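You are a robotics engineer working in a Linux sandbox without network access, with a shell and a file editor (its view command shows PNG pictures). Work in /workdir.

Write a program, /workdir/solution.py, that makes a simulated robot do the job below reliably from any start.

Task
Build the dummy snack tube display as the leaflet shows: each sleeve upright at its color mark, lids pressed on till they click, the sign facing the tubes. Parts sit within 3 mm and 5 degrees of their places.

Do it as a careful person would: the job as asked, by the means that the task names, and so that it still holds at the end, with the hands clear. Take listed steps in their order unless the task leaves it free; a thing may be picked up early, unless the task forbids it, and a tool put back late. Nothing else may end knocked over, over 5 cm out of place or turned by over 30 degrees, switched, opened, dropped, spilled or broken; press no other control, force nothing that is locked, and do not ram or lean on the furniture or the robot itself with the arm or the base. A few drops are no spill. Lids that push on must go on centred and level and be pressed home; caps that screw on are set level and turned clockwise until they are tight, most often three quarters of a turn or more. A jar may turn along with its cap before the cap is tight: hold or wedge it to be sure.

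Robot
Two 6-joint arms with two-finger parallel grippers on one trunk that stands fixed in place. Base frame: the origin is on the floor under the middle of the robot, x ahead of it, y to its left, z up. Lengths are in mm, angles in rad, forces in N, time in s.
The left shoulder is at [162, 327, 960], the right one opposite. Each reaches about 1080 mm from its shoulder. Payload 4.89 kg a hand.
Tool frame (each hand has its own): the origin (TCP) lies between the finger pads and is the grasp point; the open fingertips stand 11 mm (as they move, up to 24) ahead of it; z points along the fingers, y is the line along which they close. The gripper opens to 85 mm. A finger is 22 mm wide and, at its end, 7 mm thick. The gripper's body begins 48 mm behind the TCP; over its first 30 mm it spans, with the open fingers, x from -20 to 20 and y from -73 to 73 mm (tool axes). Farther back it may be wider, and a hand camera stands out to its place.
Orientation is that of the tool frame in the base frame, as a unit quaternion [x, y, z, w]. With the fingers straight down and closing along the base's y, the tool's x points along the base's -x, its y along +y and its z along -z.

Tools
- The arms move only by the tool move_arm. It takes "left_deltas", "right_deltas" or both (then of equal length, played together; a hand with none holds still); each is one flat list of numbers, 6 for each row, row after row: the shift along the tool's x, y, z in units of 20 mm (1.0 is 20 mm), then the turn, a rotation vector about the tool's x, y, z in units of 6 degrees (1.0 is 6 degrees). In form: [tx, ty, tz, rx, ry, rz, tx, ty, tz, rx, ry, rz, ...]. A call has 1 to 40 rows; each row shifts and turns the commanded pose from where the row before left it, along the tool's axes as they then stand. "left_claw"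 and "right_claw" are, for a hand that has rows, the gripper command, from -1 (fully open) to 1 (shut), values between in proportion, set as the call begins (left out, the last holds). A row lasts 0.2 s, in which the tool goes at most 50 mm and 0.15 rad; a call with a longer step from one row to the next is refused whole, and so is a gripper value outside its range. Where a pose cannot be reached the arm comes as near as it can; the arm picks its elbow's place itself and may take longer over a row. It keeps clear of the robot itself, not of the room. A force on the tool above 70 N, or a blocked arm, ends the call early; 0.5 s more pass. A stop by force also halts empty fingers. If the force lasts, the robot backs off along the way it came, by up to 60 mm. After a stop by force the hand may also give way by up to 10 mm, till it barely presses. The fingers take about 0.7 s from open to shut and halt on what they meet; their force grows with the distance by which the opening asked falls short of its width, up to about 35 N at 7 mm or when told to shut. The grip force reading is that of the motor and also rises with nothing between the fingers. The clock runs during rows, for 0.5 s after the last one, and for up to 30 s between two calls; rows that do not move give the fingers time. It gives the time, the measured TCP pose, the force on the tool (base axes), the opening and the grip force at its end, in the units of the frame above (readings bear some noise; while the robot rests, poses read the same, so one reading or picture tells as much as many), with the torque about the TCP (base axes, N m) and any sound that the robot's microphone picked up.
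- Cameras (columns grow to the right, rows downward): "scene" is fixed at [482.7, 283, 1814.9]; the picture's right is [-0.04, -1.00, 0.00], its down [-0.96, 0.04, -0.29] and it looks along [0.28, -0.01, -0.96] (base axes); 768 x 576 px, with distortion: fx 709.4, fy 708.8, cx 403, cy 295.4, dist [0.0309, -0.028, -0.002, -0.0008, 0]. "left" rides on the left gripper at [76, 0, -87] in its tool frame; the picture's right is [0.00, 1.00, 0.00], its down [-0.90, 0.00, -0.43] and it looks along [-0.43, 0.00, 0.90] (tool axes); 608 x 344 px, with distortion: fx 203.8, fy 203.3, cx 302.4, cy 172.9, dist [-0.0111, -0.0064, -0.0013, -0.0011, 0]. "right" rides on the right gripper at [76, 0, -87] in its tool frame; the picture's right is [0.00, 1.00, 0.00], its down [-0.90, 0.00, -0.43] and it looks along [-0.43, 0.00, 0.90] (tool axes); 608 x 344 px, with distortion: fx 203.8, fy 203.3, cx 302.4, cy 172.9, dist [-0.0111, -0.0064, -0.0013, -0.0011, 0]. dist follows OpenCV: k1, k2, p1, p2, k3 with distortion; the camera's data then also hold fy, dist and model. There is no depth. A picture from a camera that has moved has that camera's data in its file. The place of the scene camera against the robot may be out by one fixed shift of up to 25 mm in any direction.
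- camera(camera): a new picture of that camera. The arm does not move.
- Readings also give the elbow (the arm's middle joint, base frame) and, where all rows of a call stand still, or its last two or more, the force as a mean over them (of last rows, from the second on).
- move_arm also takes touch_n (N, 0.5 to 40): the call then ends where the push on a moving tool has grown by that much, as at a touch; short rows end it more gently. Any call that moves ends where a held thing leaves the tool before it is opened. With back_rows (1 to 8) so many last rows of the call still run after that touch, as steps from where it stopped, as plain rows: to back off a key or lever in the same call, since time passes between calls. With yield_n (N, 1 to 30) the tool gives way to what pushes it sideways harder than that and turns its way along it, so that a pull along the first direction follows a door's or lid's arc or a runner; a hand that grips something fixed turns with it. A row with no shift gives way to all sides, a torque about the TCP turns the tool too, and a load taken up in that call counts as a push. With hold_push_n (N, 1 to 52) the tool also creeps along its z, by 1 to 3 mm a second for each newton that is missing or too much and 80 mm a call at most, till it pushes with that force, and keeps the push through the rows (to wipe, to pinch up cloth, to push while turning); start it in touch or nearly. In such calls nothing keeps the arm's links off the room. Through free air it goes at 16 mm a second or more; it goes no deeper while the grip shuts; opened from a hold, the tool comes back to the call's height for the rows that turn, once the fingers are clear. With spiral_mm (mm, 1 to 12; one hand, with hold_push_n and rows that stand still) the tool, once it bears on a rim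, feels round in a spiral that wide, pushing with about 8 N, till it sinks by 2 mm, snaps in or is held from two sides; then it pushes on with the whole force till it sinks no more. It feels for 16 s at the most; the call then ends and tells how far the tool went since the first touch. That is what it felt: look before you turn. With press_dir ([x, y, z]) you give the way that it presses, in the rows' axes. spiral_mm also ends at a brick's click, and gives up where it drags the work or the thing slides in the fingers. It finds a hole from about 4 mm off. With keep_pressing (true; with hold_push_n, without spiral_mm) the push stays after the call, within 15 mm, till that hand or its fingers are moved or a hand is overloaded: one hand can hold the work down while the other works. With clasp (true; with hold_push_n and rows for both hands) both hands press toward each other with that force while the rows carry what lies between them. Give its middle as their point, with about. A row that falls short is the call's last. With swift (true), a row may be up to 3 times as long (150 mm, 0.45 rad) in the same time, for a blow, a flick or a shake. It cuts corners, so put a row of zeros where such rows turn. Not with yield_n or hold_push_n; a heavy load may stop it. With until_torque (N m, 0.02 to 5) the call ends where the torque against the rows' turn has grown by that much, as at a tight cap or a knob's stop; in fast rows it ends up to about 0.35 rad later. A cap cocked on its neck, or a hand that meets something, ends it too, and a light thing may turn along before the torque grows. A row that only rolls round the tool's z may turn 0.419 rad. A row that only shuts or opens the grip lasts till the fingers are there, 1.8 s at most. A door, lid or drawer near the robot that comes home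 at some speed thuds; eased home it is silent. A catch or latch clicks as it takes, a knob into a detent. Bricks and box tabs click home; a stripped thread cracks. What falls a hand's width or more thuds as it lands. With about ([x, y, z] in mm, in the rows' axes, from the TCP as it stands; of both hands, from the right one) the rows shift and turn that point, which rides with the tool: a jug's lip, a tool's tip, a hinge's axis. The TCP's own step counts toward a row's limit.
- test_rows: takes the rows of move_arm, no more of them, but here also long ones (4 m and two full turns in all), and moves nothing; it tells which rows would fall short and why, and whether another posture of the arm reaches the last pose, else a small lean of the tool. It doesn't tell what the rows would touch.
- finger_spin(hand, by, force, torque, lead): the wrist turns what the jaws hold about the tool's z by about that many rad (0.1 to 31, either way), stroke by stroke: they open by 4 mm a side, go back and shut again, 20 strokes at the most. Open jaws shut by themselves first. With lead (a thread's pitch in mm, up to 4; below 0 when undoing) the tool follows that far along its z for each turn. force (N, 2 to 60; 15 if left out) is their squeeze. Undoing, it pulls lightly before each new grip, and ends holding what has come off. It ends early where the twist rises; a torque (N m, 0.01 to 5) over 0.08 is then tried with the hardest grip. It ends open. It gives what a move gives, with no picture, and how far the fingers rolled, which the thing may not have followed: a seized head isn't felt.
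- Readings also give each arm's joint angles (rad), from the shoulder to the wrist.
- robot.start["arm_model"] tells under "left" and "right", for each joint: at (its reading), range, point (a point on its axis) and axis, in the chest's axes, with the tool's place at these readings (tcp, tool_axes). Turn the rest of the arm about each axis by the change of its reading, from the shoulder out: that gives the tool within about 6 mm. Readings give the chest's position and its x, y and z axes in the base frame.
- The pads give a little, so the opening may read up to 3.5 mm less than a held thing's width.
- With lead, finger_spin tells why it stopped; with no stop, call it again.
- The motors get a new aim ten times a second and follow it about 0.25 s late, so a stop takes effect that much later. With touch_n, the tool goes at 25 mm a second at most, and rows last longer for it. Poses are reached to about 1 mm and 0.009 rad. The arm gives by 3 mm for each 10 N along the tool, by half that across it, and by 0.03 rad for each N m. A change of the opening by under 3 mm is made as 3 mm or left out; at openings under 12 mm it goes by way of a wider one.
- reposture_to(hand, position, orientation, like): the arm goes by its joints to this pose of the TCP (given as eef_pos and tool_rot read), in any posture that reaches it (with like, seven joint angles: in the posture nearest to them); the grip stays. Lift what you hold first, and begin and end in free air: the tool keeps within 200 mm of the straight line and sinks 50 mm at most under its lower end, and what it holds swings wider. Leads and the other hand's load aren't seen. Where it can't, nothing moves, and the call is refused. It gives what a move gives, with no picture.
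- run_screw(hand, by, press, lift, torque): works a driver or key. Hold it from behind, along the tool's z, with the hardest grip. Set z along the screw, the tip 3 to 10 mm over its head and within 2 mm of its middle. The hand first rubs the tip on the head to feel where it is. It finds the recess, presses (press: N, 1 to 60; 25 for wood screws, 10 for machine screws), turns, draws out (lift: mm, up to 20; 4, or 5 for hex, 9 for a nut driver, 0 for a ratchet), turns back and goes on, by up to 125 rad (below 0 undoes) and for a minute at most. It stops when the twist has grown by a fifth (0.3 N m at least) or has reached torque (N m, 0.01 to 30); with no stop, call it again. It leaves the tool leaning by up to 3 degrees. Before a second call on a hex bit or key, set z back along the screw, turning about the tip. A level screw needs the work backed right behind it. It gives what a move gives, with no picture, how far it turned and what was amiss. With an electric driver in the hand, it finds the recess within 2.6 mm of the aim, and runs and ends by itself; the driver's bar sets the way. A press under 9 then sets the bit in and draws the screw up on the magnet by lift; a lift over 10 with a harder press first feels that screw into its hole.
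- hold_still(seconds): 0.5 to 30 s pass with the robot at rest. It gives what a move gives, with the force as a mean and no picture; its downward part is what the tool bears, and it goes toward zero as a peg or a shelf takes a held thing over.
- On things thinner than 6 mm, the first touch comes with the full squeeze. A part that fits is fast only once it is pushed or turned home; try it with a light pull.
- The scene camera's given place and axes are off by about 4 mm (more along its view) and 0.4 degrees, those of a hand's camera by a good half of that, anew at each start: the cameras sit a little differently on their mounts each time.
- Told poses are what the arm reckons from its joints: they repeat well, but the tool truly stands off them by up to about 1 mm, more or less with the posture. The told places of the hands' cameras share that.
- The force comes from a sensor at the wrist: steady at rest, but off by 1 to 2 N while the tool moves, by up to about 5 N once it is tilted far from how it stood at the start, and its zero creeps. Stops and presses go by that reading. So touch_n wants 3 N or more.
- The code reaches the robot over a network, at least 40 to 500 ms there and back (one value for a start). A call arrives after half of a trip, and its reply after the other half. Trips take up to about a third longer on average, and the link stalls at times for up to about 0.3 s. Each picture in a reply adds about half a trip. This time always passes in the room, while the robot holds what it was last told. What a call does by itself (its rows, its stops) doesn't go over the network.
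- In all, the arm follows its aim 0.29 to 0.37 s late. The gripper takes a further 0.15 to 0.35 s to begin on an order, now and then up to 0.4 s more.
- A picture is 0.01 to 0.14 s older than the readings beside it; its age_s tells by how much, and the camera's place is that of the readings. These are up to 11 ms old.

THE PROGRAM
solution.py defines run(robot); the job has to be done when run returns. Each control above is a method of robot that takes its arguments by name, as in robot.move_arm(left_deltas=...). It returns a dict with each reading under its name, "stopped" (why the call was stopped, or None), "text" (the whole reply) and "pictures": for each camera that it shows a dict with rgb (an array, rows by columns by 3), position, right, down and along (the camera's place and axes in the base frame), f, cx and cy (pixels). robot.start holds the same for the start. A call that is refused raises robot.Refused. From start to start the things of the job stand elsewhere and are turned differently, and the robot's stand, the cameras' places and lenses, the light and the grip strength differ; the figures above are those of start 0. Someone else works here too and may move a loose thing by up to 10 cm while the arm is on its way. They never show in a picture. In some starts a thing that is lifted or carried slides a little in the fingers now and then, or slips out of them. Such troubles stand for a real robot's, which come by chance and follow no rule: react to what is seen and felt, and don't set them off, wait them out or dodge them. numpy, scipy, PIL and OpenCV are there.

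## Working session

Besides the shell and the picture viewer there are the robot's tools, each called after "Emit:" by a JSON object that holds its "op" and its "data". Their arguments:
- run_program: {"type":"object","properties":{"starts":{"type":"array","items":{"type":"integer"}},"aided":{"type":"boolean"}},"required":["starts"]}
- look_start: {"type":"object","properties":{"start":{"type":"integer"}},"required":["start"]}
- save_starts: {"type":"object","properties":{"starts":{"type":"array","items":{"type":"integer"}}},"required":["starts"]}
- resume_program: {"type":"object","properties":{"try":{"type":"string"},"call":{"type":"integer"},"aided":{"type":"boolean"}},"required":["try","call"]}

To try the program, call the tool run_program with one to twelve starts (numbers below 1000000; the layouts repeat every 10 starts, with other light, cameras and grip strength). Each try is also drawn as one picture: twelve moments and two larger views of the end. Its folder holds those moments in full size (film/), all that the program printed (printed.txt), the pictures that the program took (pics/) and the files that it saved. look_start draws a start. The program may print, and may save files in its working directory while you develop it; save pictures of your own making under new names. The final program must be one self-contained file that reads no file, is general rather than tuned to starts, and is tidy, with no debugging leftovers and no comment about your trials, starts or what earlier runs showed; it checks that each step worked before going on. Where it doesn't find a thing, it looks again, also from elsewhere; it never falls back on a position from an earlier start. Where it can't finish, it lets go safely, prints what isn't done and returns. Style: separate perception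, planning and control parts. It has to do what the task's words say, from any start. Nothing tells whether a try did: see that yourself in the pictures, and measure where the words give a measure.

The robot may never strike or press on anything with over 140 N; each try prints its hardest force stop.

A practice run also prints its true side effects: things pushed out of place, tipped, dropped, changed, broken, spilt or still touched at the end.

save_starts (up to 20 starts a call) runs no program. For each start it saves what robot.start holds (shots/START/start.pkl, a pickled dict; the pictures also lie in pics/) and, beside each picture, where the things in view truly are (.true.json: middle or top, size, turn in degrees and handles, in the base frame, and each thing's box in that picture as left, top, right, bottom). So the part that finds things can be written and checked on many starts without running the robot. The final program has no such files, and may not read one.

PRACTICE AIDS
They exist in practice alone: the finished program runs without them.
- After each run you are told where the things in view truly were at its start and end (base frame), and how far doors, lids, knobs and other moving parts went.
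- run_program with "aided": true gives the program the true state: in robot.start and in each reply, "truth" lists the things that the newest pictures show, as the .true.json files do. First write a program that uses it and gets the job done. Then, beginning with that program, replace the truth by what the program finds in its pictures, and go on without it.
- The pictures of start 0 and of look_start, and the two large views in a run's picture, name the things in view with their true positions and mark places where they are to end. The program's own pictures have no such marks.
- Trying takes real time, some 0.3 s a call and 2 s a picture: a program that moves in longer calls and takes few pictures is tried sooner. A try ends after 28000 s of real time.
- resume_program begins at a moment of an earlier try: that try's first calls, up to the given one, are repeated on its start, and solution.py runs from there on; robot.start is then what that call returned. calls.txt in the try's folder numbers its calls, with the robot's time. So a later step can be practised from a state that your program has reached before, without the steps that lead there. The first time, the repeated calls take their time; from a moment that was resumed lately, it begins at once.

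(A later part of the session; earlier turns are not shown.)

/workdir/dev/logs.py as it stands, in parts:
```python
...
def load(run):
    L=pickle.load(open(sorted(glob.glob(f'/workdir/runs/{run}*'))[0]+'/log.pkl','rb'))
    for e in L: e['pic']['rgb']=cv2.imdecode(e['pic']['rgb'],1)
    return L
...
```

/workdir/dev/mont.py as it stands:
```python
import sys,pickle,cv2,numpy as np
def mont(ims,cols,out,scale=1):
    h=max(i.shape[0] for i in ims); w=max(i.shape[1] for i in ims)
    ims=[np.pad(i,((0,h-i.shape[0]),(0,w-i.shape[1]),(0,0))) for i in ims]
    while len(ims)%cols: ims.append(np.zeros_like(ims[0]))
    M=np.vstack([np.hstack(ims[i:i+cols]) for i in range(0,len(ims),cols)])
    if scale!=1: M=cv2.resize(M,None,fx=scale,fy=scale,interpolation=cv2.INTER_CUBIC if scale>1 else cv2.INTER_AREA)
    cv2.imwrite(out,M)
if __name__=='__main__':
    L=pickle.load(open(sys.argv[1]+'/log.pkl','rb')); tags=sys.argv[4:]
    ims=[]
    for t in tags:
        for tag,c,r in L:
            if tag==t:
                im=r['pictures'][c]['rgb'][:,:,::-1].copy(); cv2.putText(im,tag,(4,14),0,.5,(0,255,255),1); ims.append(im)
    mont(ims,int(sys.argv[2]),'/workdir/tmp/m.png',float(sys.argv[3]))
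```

```bash
cd /workdir; grep -v "^ \. " runs/050_start227/trace.txt | cut -c1-330 | head -70
```

```text
--- step 0 call 0: finding the stand
 # 0 scene try_step/get_bearings cpu 0
   survey LACKING st(847,-454) le(1072,-574,t30) re(515,-686) si(515,-686) li(544,-523) li(633,-602) li(787,-763) co(786,-211) slg(1045,-164) co(1072,-258) slp(933,-236) co(609,-428) slb(885,-138) we(751,-671) we(707,-309) (17s)
 # 1 right get_bearings/look_at cpu 17
   measure_stand True [ 849.3 -454.2  745.9] -98.34 err[ 0.3 -1.2  6.4] tilt 0 (2s)
   register True [ 3.2  1.2 14.7]
 # 2 right views_of_stand/look_at cpu 19
 # 3 right views_of_stand/look_at cpu 19
 # 4 right views_of_stand/look_at cpu 19
 # 5 right views_of_stand/look_at cpu 19
 # 6 right views_of_stand/look_at cpu 20
 # 7 right views_of_stand/look_at cpu 20
 # 8 right views_of_stand/look_at cpu 20
 # 9 right views_of_stand/look_at cpu 20
   calibrate_hand True n8 z740.8 [ 0.1 -0.5  4.3]
   register True [ 4.7  2.3 10.1]
   survey LACKING 
   survey LACKING 
   survey LACKING 
   survey LACKING 
   survey LACKING 
   survey LACKING 
   survey LACKING 
   survey LACKING 
   read_marks ['green', 'pink', 'blue']
 # 10 left views_of_stand/look_at cpu 25
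 # 11 left views_of_stand/look_at cpu 25
 # 12 left views_of_stand/look_at cpu 25
   calibrate_hand True n3 z740.8 [0.7 1.5 5.7]
--- step 1 call 29: finding all things
 # 13 scene search/views_of_table cpu 25
   survey LACKING  (70s)
 # 14 right views_of_table/look_at cpu 96
   measure weight [966.4  29.1 758.6] False e5.5 err[257.4 335.1   4.6] tilt 0
   survey st(850,-454) le(1077,-578,t30) re(514,-686) si(514,-686) li(542,-522) li(632,-603) li(787,-767) co(790,-207) slg(1054,-161) co(1079,-259) slp(939,-234) co(608,-425) slb(891,-134) we(752,-673) we(710,-306) we(966,29,t130) (11s)
--- step 2 call 34: examining a part
 # 15 right examine/look_at cpu 107
 # 16 right examine/look_at cpu 107
 # 17 right examine/look_at cpu 107
   locate False n3 weight  [966.4  29.1 758.6] tilt 130 err[257.4 335.1   4.6] tilt 0 (6s)
--- step 3 call 40: finding all things
 # 18 scene search/views_of_table cpu 113
   survey LACKING st(850,-454) le(1077,-578,t30) re(514,-686) si(514,-686) li(542,-522) li(632,-603) li(787,-767) co(790,-207) slg(1054,-161) co(1079,-259) slp(939,-234) co(608,-425) slb(891,-134) we(752,-673) we(710,-306) (60s)
 # 19 right views_of_table/look_at cpu 174
   survey st(850,-454) le(1077,-578,t30) re(514,-686) si(514,-686) li(542,-522) li(632,-603) li(787,-767) co(790,-207) slg(1054,-161) co(1079,-259) slp(939,-234) co(608,-425) slb(891,-134) we(751,-673) we(710,-306) we(921,-617,t130) (9s)
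--- step 4 call 47: examining a part
 # 20 right examine/look_at cpu 183
 # 21 right examine/look_at cpu 183
 # 22 right examine/look_at cpu 183
   locate False n3 weight  [ 920.6 -617.4  758.6] tilt 130 err[169.6  55.6   4.6] tilt 0 (11s)
--- step 5 call 53: finding all things
 # 23 scene search/views_of_table cpu 194
   survey LACKING st(850,-454) le(1077,-578,t30) re(514,-686) si(514,-686) li(542,-522) li(632,-603) li(787,-767) co(790,-207) slg(1054,-161) co(1079,-259) slp(939,-234) co(608,-425) slb(891,-134) we(751,-673) we(710,-306) (58s)
 # 24 right views_of_table/look_at cpu 253
   survey st(850,-454) le(1077,-578,t30) re(514,-686) si(514,-686) li(542,-522) li(632,-603) li(787,-767) co(790,-207) slg(1054,-161) co(1079,-259) slp(939,-234) co(608,-425) slb(891,-134) we(751,-673) we(710,-306) we(837,-452,t130) (10s)
--- step 6 call 59: examining a part
 # 25 right examine/look_at cpu 263
 # 26 right examine/look_at cpu 263
 # 27 right examine/look_at cpu 263
   locate False n3 weight  [ 836.5 -452.1  781.6] tilt 130 err[ 127.5 -146.1   27.6] tilt 0 (13s)
--- step 7 call 65: finding all things
 # 28 scene search/views_of_table cpu 276
   survey LACKING st(850,-454) le(1077,-578,t30) re(514,-686) si(514,-686) li(542,-522) li(632,-603) li(787,-767) co(790,-207) slg(1054,-161) co(1079,-259) slp(939,-234) co(608,-425) slb(891,-134) we(751,-673) we(710,-306) (56s)
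 # 29 right views_of_table/look_at cpu 333
   survey st(850,-454) le(1077,-578,t30) re(514,-686) si(514,-686) li(542,-522) li(632,-603) li(787,-767) co(790,-208) slg(1054,-161) co(1079,-259) slp(939,-235) co(608,-425) slb(891,-134) we(752,-673) we(710,-306) we(839,-370,t130) (9s)
--- step 8 call 69: examining a part
 # 30 right examine/look_at cpu 342
 # 31 right examine/look_at cpu 342
 # 32 right examine/look_at cpu 342
   locate False n3 weight  [ 839.  -369.8  781.6] tilt 130 err[130.  -63.8  27.6] tilt 0 (11s)
```

View /workdir/runs/050_start221/film.png

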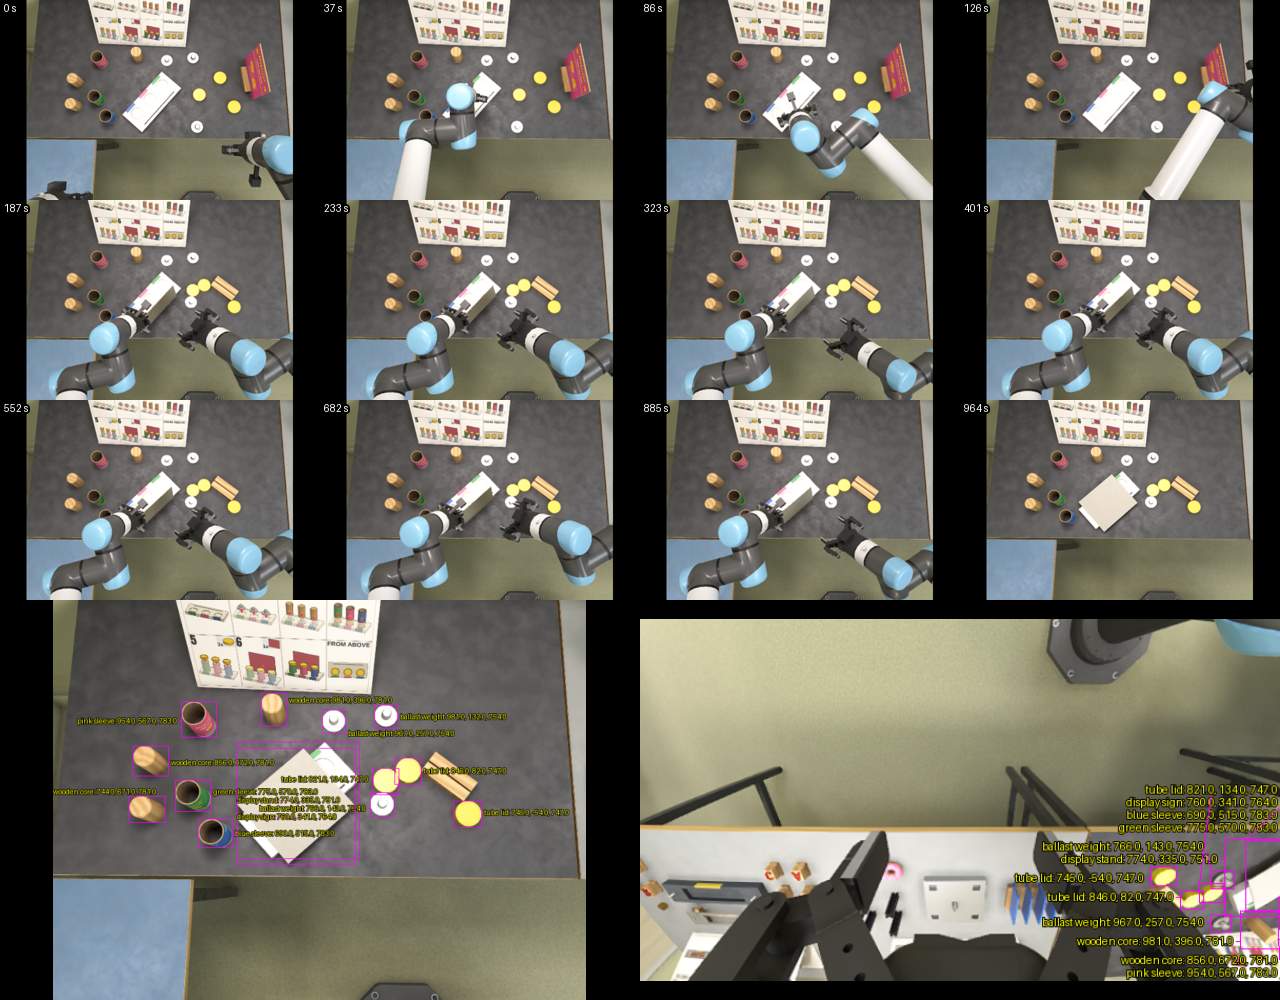

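```bash
cd /workdir; cat dev/logs.py | head -30; ls runs/050_start221/pics | head -30; ls runs/050_start221/film; sed -n 1,60p runs/050_start221/calls.txt | cut -c1-200 | tail -22
```

```text
import pickle,cv2,numpy as np,sys,glob
sys.path.insert(0,'/workdir/dev')
from mont import mont
def load(run):
    L=pickle.load(open(sorted(glob.glob(f'/workdir/runs/{run}*'))[0]+'/log.pkl','rb'))
    for e in L: e['pic']['rgb']=cv2.imdecode(e['pic']['rgb'],1)
    return L
if __name__=='__main__':
    L=load(sys.argv[1]); ims=[]
    for t in sys.argv[4:]:
        for i,e in enumerate(L):
            if e['tag']==t or str(i)==t:
                im=e['pic']['rgb'][:,:,::-1].copy()
                if im.shape[0]>400: im=cv2.resize(im,(459,344),interpolation=cv2.INTER_AREA)
                cv2.putText(im,f"{i} {e['tag']}",(4,14),0,.5,(0,255,255),1); ims.append(im)
    mont(ims,int(sys.argv[2]),'/workdir/tmp/m.png',float(sys.argv[3]))
000_left.json
000_left.png
000_right.json
000_right.png
000_scene.json
000_scene.png
004_scene.json
004_scene.png
007_left.json
007_left.png
009_left.json
009_left.png
012_left.json
012_left.png
014_left.json
014_left.png
017_left.json
017_left.png
019_left.json
019_left.png
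022_left.json
022_left.png
024_left.json
024_left.png
027_left.json
027_left.png
033_right.json
033_right.png
036_right.json
036_right.png
00_0s.png
01_37s.png
02_86s.png
03_126s.png
04_187s.png
05_233s.png
06_323s.png
07_401s.png
08_552s.png
09_682s.png
10_885s.png
11_964s.png
39 130.3 s move_arm
40 130.7 s camera
41 132.3 s move_arm
42 134.6 s move_arm
43 135.0 s camera
44 137.4 s move_arm
45 146.4 s move_arm
46 150.0 s move_arm
47 158.3 s move_arm
48 158.7 s camera
49 159.3 s camera
50 161.5 s move_arm
51 161.9 s camera
52 164.0 s move_arm
53 165.6 s move_arm
54 166.0 s camera
55 168.2 s move_arm
56 169.9 s move_arm
57 170.2 s camera
58 172.1 s move_arm
59 172.5 s camera
60 174.7 s move_arm
```

```bash
cd /workdir/dev; sed -n 1,384p p4_job.py
```

```text
# ======================================================================================
# The job
# ======================================================================================

ATTEMPTS = 10       # at a step; three times as many at the chores that follow other steps
CHORES = ("getting clear", "examining a part")
CALIBRATION_VIEWS = ((0.0, 0.0, 260), (0.0, 0.25, 215), (0.8, 0.0, 195), (1.6, 0.0, 240), (2.5, 0.0, 205),
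                     (0.0, -0.4, 215), (-1.6, -0.4, 215), (-1.6, 0.0, 240))     # yaw, lean, distance
HELPER_VIEWS = ((0.0, 0.3, 280), (1.6, 0.0, 280), (-1.6, 0.0, 280))
HOPS = [np.zeros(3)] * 2 + [radius * heading(angle) for radius, count in ((1.4, 6), (2.8, 8))
                            for angle in np.arange(count) * 2 * np.pi / count]
SIGN_HOPS = (0.0, 0.5, -0.5, 1.0, -1.0, 1.6, -1.6, 2.2, -2.2)      # across the slot
SIGN_BITE = 7.0     # how deep the sign's first corner goes before the rest follows


class Job:
    """Takes the leaflet's steps one by one, checking each.

    The arm that is nearer to the stand does the work; the other helps with what that one can't reach or see.
    """

    def __init__(self, robot):
        self.rig, self.world = Rig(robot), World()
        self.hand, self.helper = self.rig.hands
        self.grasp = None           # of the held thing
        self.attempt = 0            # how often the present step has been tried before
        self.in_trouble = False
        self.snaps_before = 0       # as the newest part was taken
        self.pressed = set()        # the pockets whose lids are home
        self.sign_home = False
        self.sign_bias = 0.0        # across the slot, against the way that the sign was left leaning

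    def other(self, hand):
        return self.helper if hand is self.hand else self.hand

    # ---- moving the empty hands

    def planner(self, hand):
        world, other = self.world, self.other(hand)
        obstacles = world.things() + [Body(other.body)] + [world.held] * (world.holder == other.name)
        return Planner(hand.arm, world, obstacles, self.attempt)

    def travel(self, hand, goal, opening=None, margin=20.0):
        """Takes a hand to a tool frame, over all loose parts. Tells whether there is a way."""
        planner = self.planner(hand)
        balls = np.vstack([hand_balls(width) for width in {hand.opening, hand.opening if opening is None else opening}])
        way = planner.way(hand.aim, goal, balls, margin, self.world.headroom())
        if way:
            hand.follow(planner.frames_along(way, 38.0), rest=2, opening=opening)
        return bool(way)

    def go(self, hand, goal, opening):
        """The same, if need be more closely past things, or by way of the hand's parking place."""
        if self.travel(hand, goal, opening) or self.travel(hand, goal, opening, 9.0):
            return
        if not (self.travel(hand, hand.arm.parked(), min(opening, hand.opening), 9.0)
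                and self.travel(hand, goal, opening, 9.0)):
            raise Trouble("there is no free way")

    def park(self, hand, bearing=PARKING_BEARINGS[0]):
        goal = hand.arm.parked(bearing)
        if np.linalg.norm(goal.p - hand.frame.p) > 20 and hand.name != self.world.holder:
            self.go(hand, goal, 85.0)

    def get_clear(self):
        """After trouble, opens a hand that is down among the things and draws it back."""
        for hand in self.rig.hands:
            gap = self.planner(hand).rate([[hand.frame]], hand_balls(hand.opening))[1][0]
            if gap < 15 and hand.name != self.world.holder:
                hand.grip(min(hand.opening + 14, 85))
                hand.back_off()
        self.in_trouble = False

    # ---- looking

    def look(self, hand):
        view = View(hand.picture(), self.world.cameras[hand.name])
        view.mask_robot(np.vstack([hand.frame.carry(hand_balls(hand.opening)), self.other(hand).body]))
        return view

    def look_from_above(self):
        view = View(self.rig.picture("scene"), self.world.cameras["scene"])
        view.mask_robot(np.vstack([hand.body for hand in self.rig.hands]))
        return view

    def look_at(self, hand, target, distance, cost=None, margin=25.0):
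        """A view of a place from a cheap viewpoint, by default with the hand turned as it is. None if there is none."""
        for farther in (0, 60, 130):
            for tool in self.planner(hand).viewpoints(target, distance + farther, cost or posed_like(hand.yaw), margin):
                if self.travel(hand, tool, margin=margin - 5):
                    return self.look(hand)
        return None

    def views_of_stand(self, hand, poses):
        middle = self.world.stand.frame.p + STAND_HEIGHT * UP
        self.park(self.other(hand))
        ahead, outward = hand.arm.bearing(middle), hand.arm.mirror[1]
        return list(filter(None, (self.look_at(hand, middle, distance, posed_like(ahead + outward * yaw, lean))
                                  for yaw, lean, distance in poses)))

    def get_bearings(self):
        """Finds the things, and the true places of the cameras against the stand."""
        world = self.world = World()
        for bearing in np.roll(PARKING_BEARINGS, -self.attempt):
            for hand in self.rig.hands:
                self.park(hand, bearing)
            scene = self.look_from_above()
            world.survey(scene)
            if world.stand and world.sign:
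                break
        if world.stand is None:
            raise Trouble("the stand is not in sight")
        self.hand, self.helper = sorted(self.rig.hands,
                                        key=lambda hand: np.linalg.norm(hand.arm.mount - world.stand.frame.p))
        self.park(self.helper)
        hand, as_seen = self.hand, world.stand.frame.p
        views = (self.look_at(hand, as_seen, 330, posed_like(hand.arm.bearing(as_seen) + yaw), FAR)
                 for yaw in (0.0, 0.8, -0.8))
        if not any(view and world.measure_stand(view) for view in views):
            raise Trouble("the hand's camera doesn't find the stand")
        world.align_scene(scene, as_seen)
        as_seen, views = world.stand.frame.p, self.views_of_stand(hand, CALIBRATION_VIEWS)
        if len(views) < 4 or not world.calibrate_hand(hand.name, views):
            raise Trouble("the views of the stand don't agree")
        world.align_scene(scene, as_seen)
        for view in views:
            world.review(view)
            world.survey(view)
        if not world.read_marks(views):
            raise Trouble("the marks can't be read")
        views = self.views_of_stand(self.helper, HELPER_VIEWS)
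        if views:
            world.calibrate_hand(self.helper.name, views)

    def views_of_table(self):
        """Looks from above, then with the hands from more and more places."""
        for hand in self.rig.hands:
            self.park(hand, PARKING_BEARINGS[self.attempt % 3])
        yield self.look_from_above()
        for target, turned in search_targets(self.world):
            for hand in (self.hand, self.helper):
                view = self.look_at(hand, target, 300, posed_like(hand.arm.bearing(target) + turned))
                self.park(self.helper)
                if view:
                    yield view
                    break

    def search(self):
        """Looks for what is unaccounted for. In the end, it makes do with poorer likenesses."""
        world, views = self.world, []
        for view in self.views_of_table():
            views.append(view)
            world.review(view)
            world.survey(view)
            if world.is_complete():
                return
        for view in views:
            world.survey(view, FAINT)
        if not world.is_complete():
            world.ruled_out.clear()
            raise Trouble("not all things are found")

    def examine(self, part):
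        """Looks at a doubted part from three sides and at a fallen core's end; feels whether a lid is on its back."""
        world = self.world
        place = np.r_[part.centre[:2], world.table_z + 25]
        for hand in (self.hand, self.helper):
            self.park(self.other(hand))
            directions = [heading(hand.arm.bearing(place) + aside) - 1.2 * UP for aside in (0.0, 1.9, -1.9)]
            views = list(filter(None, (self.look_at(hand, place, 260, looking_along(hand.yaw, direction), 30.0)
                                       for direction in directions)))
            if len(views) > 1:
                break
        else:
            world.loose.remove(part)
            raise Trouble("its place can't be seen")
        if not world.locate(part, views) or part not in world.loose:
            return
        if part.kind == "core" and not part.upright and not world.check_ends(part, views):
            ways = [side * part.frame.R[:, 2] - 0.7 * UP for side in (-1, 1)]
            views.append(self.look_at(hand, part.centre, 240, looking_along(hand.yaw, *ways), 30.0))
            world.check_ends(part, filter(None, views))
        if part.kind == "lid" and world.stands_free(part):
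            tool = plan_press(self.planner(hand), part.frame.to_world(SHAPES["lid"].height * UP))
            if tool and self.feel(hand, tool) < -5:
                part.frame = part.frame @ upside_down(SHAPES["lid"].height)
            hand.shift(35 * UP * bool(tool), step=12.0, rest=2)

    def feel(self, hand, tool, step=3.0):
        """Lowers the shut fingertips till they touch. Returns how far above this tool frame that is."""
        self.go(hand, tool.shifted(30 * UP), 0.0)
        hand.picture()
        if not hand.line(tool.shifted(8 * UP), step=5.0, touch_n=4):
            hand.line(tool.shifted(-8 * UP), step=step, touch_n=4)
        return hand.frame.p[2] - tool.p[2]

    # ---- handling a round part

    def take(self, hand, move):
        """Grips a part and carries it over its goal."""
        world, part, grasp, color = self.world, move.thing, move.grasp, move.thing.color
        self.go(hand, look_pose(world, move.pick), move.opening)
        if part not in world.review(self.look(hand)) and not (part.sure and self.attempt > 1):
            world.doubt(part)
            raise Trouble(f"the {part.kind} is not where it was")
        ways_in = [move.pick, backed(move.pick, 20), backed(move.pick, 45)]
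        spare, gap = self.planner(hand).without(part).rate([ways_in], hand_balls(move.opening))
        if part.color != color or spare[0] < 0 or gap[0] < 2:
            raise Trouble(f"the {part.kind} needs another grasp")
        part.sure = False
        if hand.line(backed(move.pick, 50), move.pick, touch_n=8, rest=1):
            raise Trouble(f"the fingers met something on their way to the {part.kind}")
        if world.measure(self.look(hand), part) is False:
            raise Trouble(f"the {part.kind} is no longer there")
        if np.linalg.norm(move.pick.p - hand.frame.p) > 1.2:
            hand.shift(move.pick.p - hand.frame.p, touch_n=8)
        if not hand.take_hold(grasp):
            raise Trouble(f"the grip on the {part.kind} failed")
        view = self.look(hand)
        part.frame = part.frame.shifted(-hand.frame.to_local(part.centre)[1] * hand.frame.R[:, 1])
        world.measure(view, part, least_share=0.25)
        part.sure, self.grasp, self.snaps_before = True, grasp, self.rig.snaps
        world.take_up(part, hand.name, hand.frame.inverse() @ part.frame)
        self.carry(hand, move.hover)

    def lift(self, hand):
        """The tool's frame once the held thing is clear, and the grasp as it now is."""
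        world = self.world
        world.held.frame = hand.frame @ world.grip
        return (lift_pose(hand.arm, hand.aim, clear_height(world, world.held)),
                replace(self.grasp, frame=world.grip.inverse()))

    def carry(self, hand, hover):
        world, planner, (lift, grasp) = self.world, self.planner(hand), self.lift(hand)
        way = carrying_way(planner, world.held, grasp, lift, hover)
        if way is None:
            raise Trouble(f"there is no way for the {world.held.kind}")
        hand.line(lift, step=7.0)
        hand.follow(planner.frames_along(way, 22.0), rest=2)
        world.held.frame = hand.frame @ world.grip

    def release(self, hand):
        self.world.let_go()
        hand.grip(self.grasp.width + 12)
        hand.back_off()

    def set_down(self, hand):
        """Lowers the held thing till it touches, or till the hand all but does, and lets go.

        How it comes to rest remains to be seen.
        """
        world, thing, balls = self.world, self.world.held, hand.body
        thing.frame = hand.frame @ world.grip
        lowest = min(thing.surface()[:, 2].min() + 2, (balls[:, 2] - balls[:, 3])[balls[:, 3] > 5].min() - 2)
        hand.shift((world.table_z - lowest) * UP, step=3.0, touch_n=4)
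        thing.frame = hand.frame @ world.grip
        world.doubt(thing)
        self.release(hand)

    def holding_hand(self):
        return next(hand for hand in self.rig.hands if hand.name == self.world.holder)

    def put_aside(self):
        """Sets the held part down on the table, to be taken anew."""
        hand, (lift, grasp) = self.holding_hand(), self.lift(self.holding_hand())
        hover = plan_setting_down(self.planner(hand), self.world.held, grasp, lift)
        if hover is None:
            raise Trouble("there is no place for it")
        self.carry(hand, hover)
        self.set_down(hand)

    def relocate(self, part):
        """Leaves a part upright, or nearer to that, where the working arm can take it.

        If it is hemmed in, a neighbour is moved away instead, or it is dragged into the open.
        """
        for thing, hand in itertools.product([part] + neighbours(self.world, part), (self.hand, self.helper)):
            self.park(self.other(hand))
            move = plan_relocation(self.planner(hand), thing, self.hand.arm)
            if move:
                self.take(hand, move)
                self.world.measure_held(self.look(hand), hand.frame)
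                return self.set_down(hand)
        self.world.doubt(part)
        for hand in (self.hand, self.helper):
            plan = plan_drag(self.planner(hand), part)
            if plan:
                return self.drag(hand, *plan)
        raise Trouble(f"the {part.kind} can't be taken")

    def drag(self, hand, tool, shift):
        if abs(self.feel(hand, tool, 1.0)) < 7:
            hand.wipe(shift, 3.5)
        hand.shift(35 * UP, step=8.0, rest=2)

    def line_up(self, index, offset):
        """Brings the held part upright and just over its seat."""
        world, hand, part = self.world, self.hand, self.world.held
        shape = SHAPES[part.kind]
        for _ in range(5):
            if not hand.holds(self.grasp.width):
                raise Lost(f"the {part.kind} has left the fingers")
            view = self.look(hand)
            if not world.measure_held(view, hand.frame):
                raise Trouble(f"the {part.kind} is not seen in the fingers")
            if part.frame.tilt > 0.21 or np.linalg.norm((world.grip @ self.grasp.frame).p) > 14:
                raise Trouble(f"the {part.kind} has slid far in the fingers")
            if not world.measure_stand(view, [part]):
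                raise Trouble("the stand is not where it was")
            error = world.seat(index, part.kind) + offset + (shape.entry - shape.seat + 3.5) * UP - part.frame.p
            if np.linalg.norm(error[:2]) > 25:
                raise Trouble("the stand has been moved")
            if part.frame.tilt > 0.025:
                level = np.cross(part.frame.R[:, 2], UP)
                hand.line(hand.aim.turned(level, part.frame.p).shifted(error + 5 * UP), step=8.0, rest=2)
            elif np.linalg.norm(error[:2]) > 0.6 or abs(error[2]) > 2.5:
                hand.shift(error, step=6.0, rest=2)
            else:
                hand.aim = hand.aim.shifted(np.r_[error[:2], 0])
                return

    def insert(self, index):
        """Lowers the held part onto its seat, lifting and aiming anew where it lands on a rim."""
        world, hand, part = self.world, self.hand, self.world.held
        drop = SHAPES[part.kind].entry - SHAPES[part.kind].seat

        def height():
            return (hand.frame @ world.grip).p[2] - world.seat(index, part.kind)[2]

        for number, offset in enumerate(HOPS):
            self.line_up(index, offset)
            if part.kind == "sleeve":       # on a rim, it slides in its light grip
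                hand.shift(-13 * UP, step=3.0, touch_n=5, rest=1)
                world.measure_held(self.look(hand), hand.frame)
            if part.kind != "sleeve" or height() < drop - 4:
                hand.shift(-(height() + 4) * UP, step=3.0 if drop < 30 else 4.5, touch_n=5)
            if height() > 2.5 and part.kind == "lid" and number:
                hand.shift(-(height() + 6) * UP, step=3.0, touch_n=13)
            if height() < 2.5:
                part.frame = Frame(np.r_[(hand.frame @ world.grip).p[:2], world.seat(index, part.kind)[2]])
                return
            hand.line(Frame(hand.frame.p + (drop + 4 - height()) * UP, hand.aim.R), step=6.0, rest=2)
        raise Trouble(f"the {part.kind} doesn't go home")

    def add_part(self, kind):
        """Adds one part of a kind to a pocket that lacks it."""
        world, hand = self.world, self.hand
        parts = [part for part in world.loose if part.kind == kind]
        self.park(self.helper)
        for part in parts:
            view = kind == "sleeve" and part.color is None and self.look_at(hand, part.centre, 210)
            if view:
                world.measure(view, part)
        plan = plan_seating(self.planner(hand), kind)
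        if plan is None and not pairings(world, kind):
            for part in parts:
                world.doubt(part)
            raise Trouble("no sleeve shows the colour that is wanted")
        if plan is None:
            return self.relocate(parts[self.attempt % len(parts)])
        index, move = plan
        self.take(hand, move)
        self.insert(index)
        part, part.sure = move.thing, False
        self.release(hand)
        view = self.look(hand)
        world.measure_stand(view, [part])
        if not world.measure_placed(view, part, index):
            raise Trouble(f"the {kind} doesn't sit right")
        world.stack(part, index)

    def press_lid(self, index):
        world, hand = self.world, self.hand
        tool = plan_press(self.planner(hand), world.stacks[index][-1].frame.p + SHAPES["lid"].height * UP)
        if tool is None:
            raise Trouble("the lid can't be reached")
        height = self.feel(hand, tool)
        for force in (30, 40, 50) if abs(height) < 4 else ():
            hand.press_down(force)
            if self.rig.snaps > self.snaps_before or force == 50 and self.attempt > 1:
                self.pressed.add(index)
                break
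```

```bash
cd /workdir/dev; python3 logs.py 050_start221 3 0.85 0 13 14 15 16 17 18 19 24; grep -n "def clear_height" -A22 p2_plan.py; grep -n "def carrying_way" -A25 p2_plan.py; grep -n "def lift_pose" -A16 p2_plan.py
```

```text
396:def clear_height(world, thing):
397-    """How far a thing has to go up to be free of what it stands on, in or around."""
398-    under = [other for other in itertools.chain(*world.stacks) if math.dist(other.centre[:2], thing.centre[:2]) < 25]
399-    if thing.kind == "sign":
400-        under = [other for other in (world.rest, world.stand) if other and other.distance(thing.frame.p) < 10]
401-    return max([LIFT] + [other.surface()[:, 2].max() - thing.surface()[:, 2].min() + 9 for other in under])
402-
403-
404-def carrying_way(planner, thing, grasp, start, goal, margin=11.0):
405-    balls = np.vstack([hand_balls(grasp.width), grasp.frame.inverse().carry(part_balls(thing.kind))])
406-    return planner.way(start, goal, balls, margin, 16.0, keep_low=True)
407-
408-
409-def first_with_way(planner, moves):
410-    """The cheapest of the moves whose thing can be carried."""
411-    for move in sorted((move for move in moves if np.isfinite(move.cost)), key=lambda move: move.cost)[:8]:
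412-        lift = lift_pose(planner.arm, move.pick, clear_height(planner.world, move.thing))
413-        if carrying_way(planner, move.thing, move.grasp, lift, move.hover, 14.0):
414-            return move
415-    return None
416-
417-
418-def round_grasp(shape, degrees, cost, end=ORIGIN):
404:def carrying_way(planner, thing, grasp, start, goal, margin=11.0):
405-    balls = np.vstack([hand_balls(grasp.width), grasp.frame.inverse().carry(part_balls(thing.kind))])
406-    return planner.way(start, goal, balls, margin, 16.0, keep_low=True)
407-
408-
409-def first_with_way(planner, moves):
410-    """The cheapest of the moves whose thing can be carried."""
411-    for move in sorted((move for move in moves if np.isfinite(move.cost)), key=lambda move: move.cost)[:8]:
412-        lift = lift_pose(planner.arm, move.pick, clear_height(planner.world, move.thing))
413-        if carrying_way(planner, move.thing, move.grasp, lift, move.hover, 14.0):
414-            return move
415-    return None
416-
417-
418-def round_grasp(shape, degrees, cost, end=ORIGIN):
419-    """A grip across a round part, closing along its y and leaning against its axis."""
420-    lean = math.radians(degrees)
421-    axes, tip = tool_frame(np.zeros(3), 0.0, lean).R, fingertip_reach(shape.grip_width)
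422-    if shape.height > 40:
423-        pad, height = np.array([0, 0, tip - 15.0]), shape.tip_height + 15.0
424-    else:
425-        pad = np.array([np.clip(13.0 * lean, -9.5, 9.5), 0, tip])
426-        height = shape.tip_height + (11 - abs(pad[0])) * abs(math.sin(lean))
427-    return Grasp(end @ Frame(height * UP - axes @ pad, axes), shape.grip_width, shape.squeeze, cost)
428-
429-
389:def lift_pose(arm, pick, height):
390-    """Straight up from a grasp, or back along the fingers where the arm doesn't reach that."""
391-    above = pick.shifted(height * UP)
392-    spare = arm.solve(above.p[None], above.R[None])[0][0]
393-    return above if spare > 2 else backed(pick, height / max(-pick.R[2, 2], 0.3))
394-
395-
396-def clear_height(world, thing):
397-    """How far a thing has to go up to be free of what it stands on, in or around."""
398-    under = [other for other in itertools.chain(*world.stacks) if math.dist(other.centre[:2], thing.centre[:2]) < 25]
399-    if thing.kind == "sign":
400-        under = [other for other in (world.rest, world.stand) if other and other.distance(thing.frame.p) < 10]
401-    return max([LIFT] + [other.surface()[:, 2].max() - thing.surface()[:, 2].min() + 9 for other in under])
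402-
403-
404-def carrying_way(planner, thing, grasp, start, goal, margin=11.0):
405-    balls = np.vstack([hand_balls(grasp.width), grasp.frame.inverse().carry(part_balls(thing.kind))])
```

View /workdir/tmp/m.png

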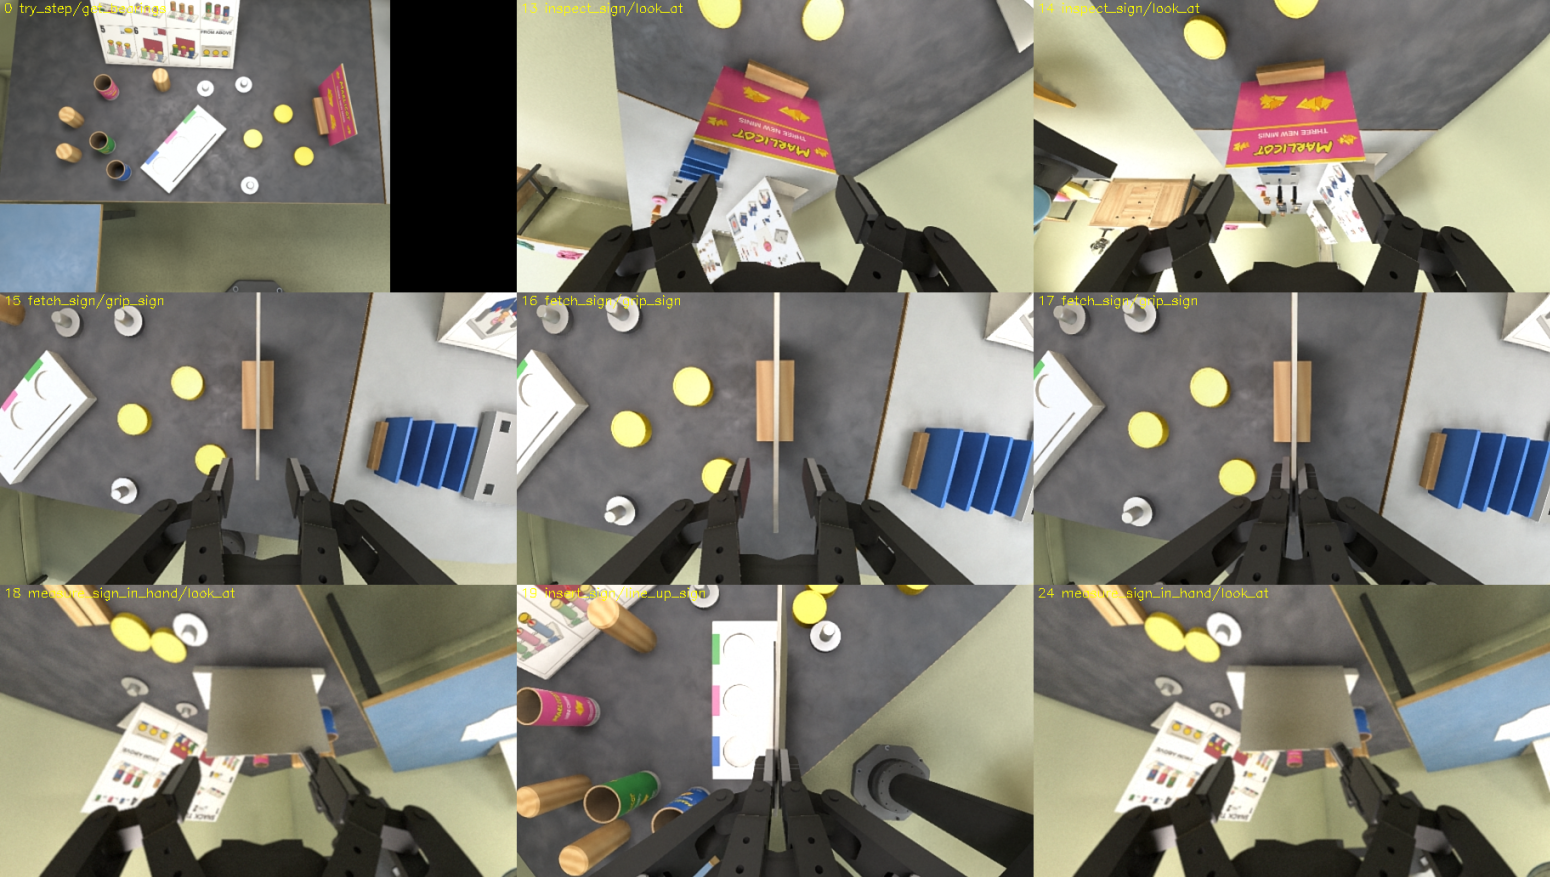

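```bash
cd /workdir/dev; python3 - <<'E'
from logs import *
L=load('050_start221')
a=[cv2.resize(L[i]['pic']['rgb'][:,:,::-1][0:344,200:410],None,fx=2.2,fy=2.2,interpolation=cv2.INTER_CUBIC) for i in (17,19,60)]
cv2.imwrite('/workdir/tmp/a.png',np.hstack(a))
L=load('050_start227')
cv2.imwrite('/workdir/tmp/b.png',L[0]['pic']['rgb'][:,:,::-1])
E
grep -n "def search_targets" -A28 p2_plan.py; grep -n "    def survey" -B1 -A75 p1_world.py
```

```text
335:def search_targets(world):
336-    """Places for a hand's camera to look at, each with a turn of the hand: first where a thing was last seen."""
337-    middle = world.stand.frame.p
338-    first = middle if world.last_seen is None else np.r_[world.last_seen[:2], world.table_z]
339-    others = sorted(middle + grid((-110, 130), (-480, -240, 0, 240, 480), [0]), key=lambda p: np.linalg.norm(p - first))
340-    return [(first, 0.0), (first, 1.2), (first, -1.2)] + [(place, 0.0) for place in others]
341-
342-
343-# ---- moving things
344-
345-LIFT = 20.0
346-HOVER = 11.0        # over the height at which a thing meets its place
347-LEAN_COSTS = {0: 0, -12: 6, 12: 9, -20: 12, 20: 14, -28: 20, 28: 22, -35: 28, 35: 30, -42: 36, 42: 38}
348-WAYS_TO_LEAVE = {"core": [(0, 0), (20, 0), (90, 0)], "sleeve": [(0, 0), (20, 0), (90, 0)],    # tilt (degrees), height
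349-                 "weight": [(0, 0), (30, 0), (45, 0), (60, 0), (130, 0)],
350-                 "lid": [(0, 0), (30, 0), (60, 0), (60, 12), (60, 24), (55, 36), (180, 0)]}
351-DRAG = 42.0
352-STEEP_LEAN_COSTS = {-50: 40, 50: 41, -58: 43, 58: 44, -65: 46, 65: 47, -72: 49, 72: 50, -80: 52, 80: 53}
353-
354-
355-@dataclass
356-class Grasp:
357-    """The tool's frame in that of a thing, the width that the fingers meet there and their squeeze."""
358-    frame: Frame
359-    width: float
360-    squeeze: float
361-    cost: float = 0.0
362-
363-
178-
179:    def survey(self, view, least=FOUND):
180-        """Looks for all that is unaccounted for."""
181-        if self.stand is None:
182-            self.stand = self._find_one(view, "stand", self.ground(8.0))
183-            if self.stand is None:
184-                return
185-        if self.leaflet is None:
186-            self.leaflet = self._find_one(view, "leaflet", self.ground(12.0, within=600.0), LEAFLET_LEAN)
187-        if self.rest is None and self.sign is None:
188-            ground = self.ground(7.0)
189-            self.rest = self._find_one(view, "rest", ground[ground[:, 2] < self.table_z + 1], least=0.55)
190-            self.sign = self.rest and Thing("sign", self.rest.frame.shifted(REST_FLOOR * UP), self.rest.error)
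191-        self._find_parts(view, least)
192-
193-    def _find_one(self, view, kind, ground, tilt=0.0, least=0.65):
194-        found = find(view, kind, ground, view.depth_of(self.things()), tilt, 3)
195-        return Thing(kind, found[0][1], view.error(found[0][1].p)) if found and found[0][0] > least else None
196-
197-    def _find_parts(self, view, least):
198-        """Once the work has begun, parts may have fallen over, and what is found wants a closer look.
199-
200-        A poorer likeness will do near the place where a thing was missed.
201-        """
202-        begun, depth, ground = self.marks is not None, view.depth_of(self.things()), self.ground(4.0)
203-        ground = ground[view.error(ground) < view.calibration.slack + 4.5]
204-        found = [(score + 0.2 * (self.last_seen is not None and math.dist(frame.p[:2], self.last_seen[:2]) < 200),
205-                  Thing(kind, frame, view.error(frame.p) + 1, not begun))
206-                 for kind in SHAPES if self.lacking(kind) for tilt in (0.0,) + begun * FALLEN_TILTS[kind]
207-                 for score, frame in find(view, kind, ground, depth, tilt, self.lacking(kind) + 4)]
208-        for score, part in sorted(found, key=lambda pair: -pair[0]):
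209-            crowded = any(thing.distance(part.centre) < 6 for thing in self.things())
210-            ruled_out = any(kind == part.kind and math.dist(place, part.centre) < 40 for kind, place in self.ruled_out)
211-            if score < least or not self.lacking(part.kind) or crowded or ruled_out:
212-                continue
213-            self.measure(view, part)
214-            if not begun:
215-                self.trodden.append(part.frame.p)
216-            elif part.color and part.color in [thing.color for thing in self.things()]:
217-                continue
218-            self.loose.append(part)
219-
220-    def locate(self, part, views):
221-        """Finds how a doubted part lies, near where it was. If it is not there, it is unaccounted for."""
222-        kind, shape = part.kind, SHAPES[part.kind]
223-        stacked = [other for other in itertools.chain(*self.stacks) if other.kind != kind]
224-        depths = [view.depth_of(self.things([part, *stacked])) for view in views]
225-        tries = []
226-        for rough in self._rough_frames(part, views, depths):
227-            for frame in (rough, rough @ upside_down(shape.height))[:1 + (shape.height > 40)]:
228-                guess = Thing(kind, frame, 1.0)
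229-                guess.frame = refit([Sighting(view, kind, depth) for view, depth in zip(views, depths)], frame,
230-                                    Frame(guess.centre, frame.R), [3, 3, 3, 0.1, 0.1, 0, 0.3], (3.0, 2.0, 1.5, 1.5))[0]
231-                tries.append((self._credit(guess, views, depths), guess))
232-        score, guess = max(tries, key=lambda pair: pair[0])
233-        if score < STILL_THERE:
234-            self.loose.remove(part)
235-            self.ruled_out.append((kind, part.centre))
236-            return False
237-        part.error, part.sure, part.votes = 1.0, True, guess.votes
238-        self.ruled_out.clear()
239-        for index in self.open_pockets(kind):
240-            if self.is_seated(guess, index):
241-                part.frame = Frame(np.r_[guess.frame.p[:2], self.seat(index, kind)[2]])
242-                self.stack(part, index)
243-                return True
244-        part.frame = self._settled(guess, views, depths)
245-        return True
246-
247-    def check_ends(self, part, views):
248-        """Turns a part's frame end for end if the views show it so. Tells whether they are clear about that."""
249-        evidence = sum(end_evidence(view, part, view.depth_of(self.things([part]))) for view in views)
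250-        if evidence < 0:
251-            part.frame = part.frame @ upside_down(SHAPES[part.kind].height)
252-        return abs(evidence) > 0.6
253-
254-    def is_seated(self, part, index):
```

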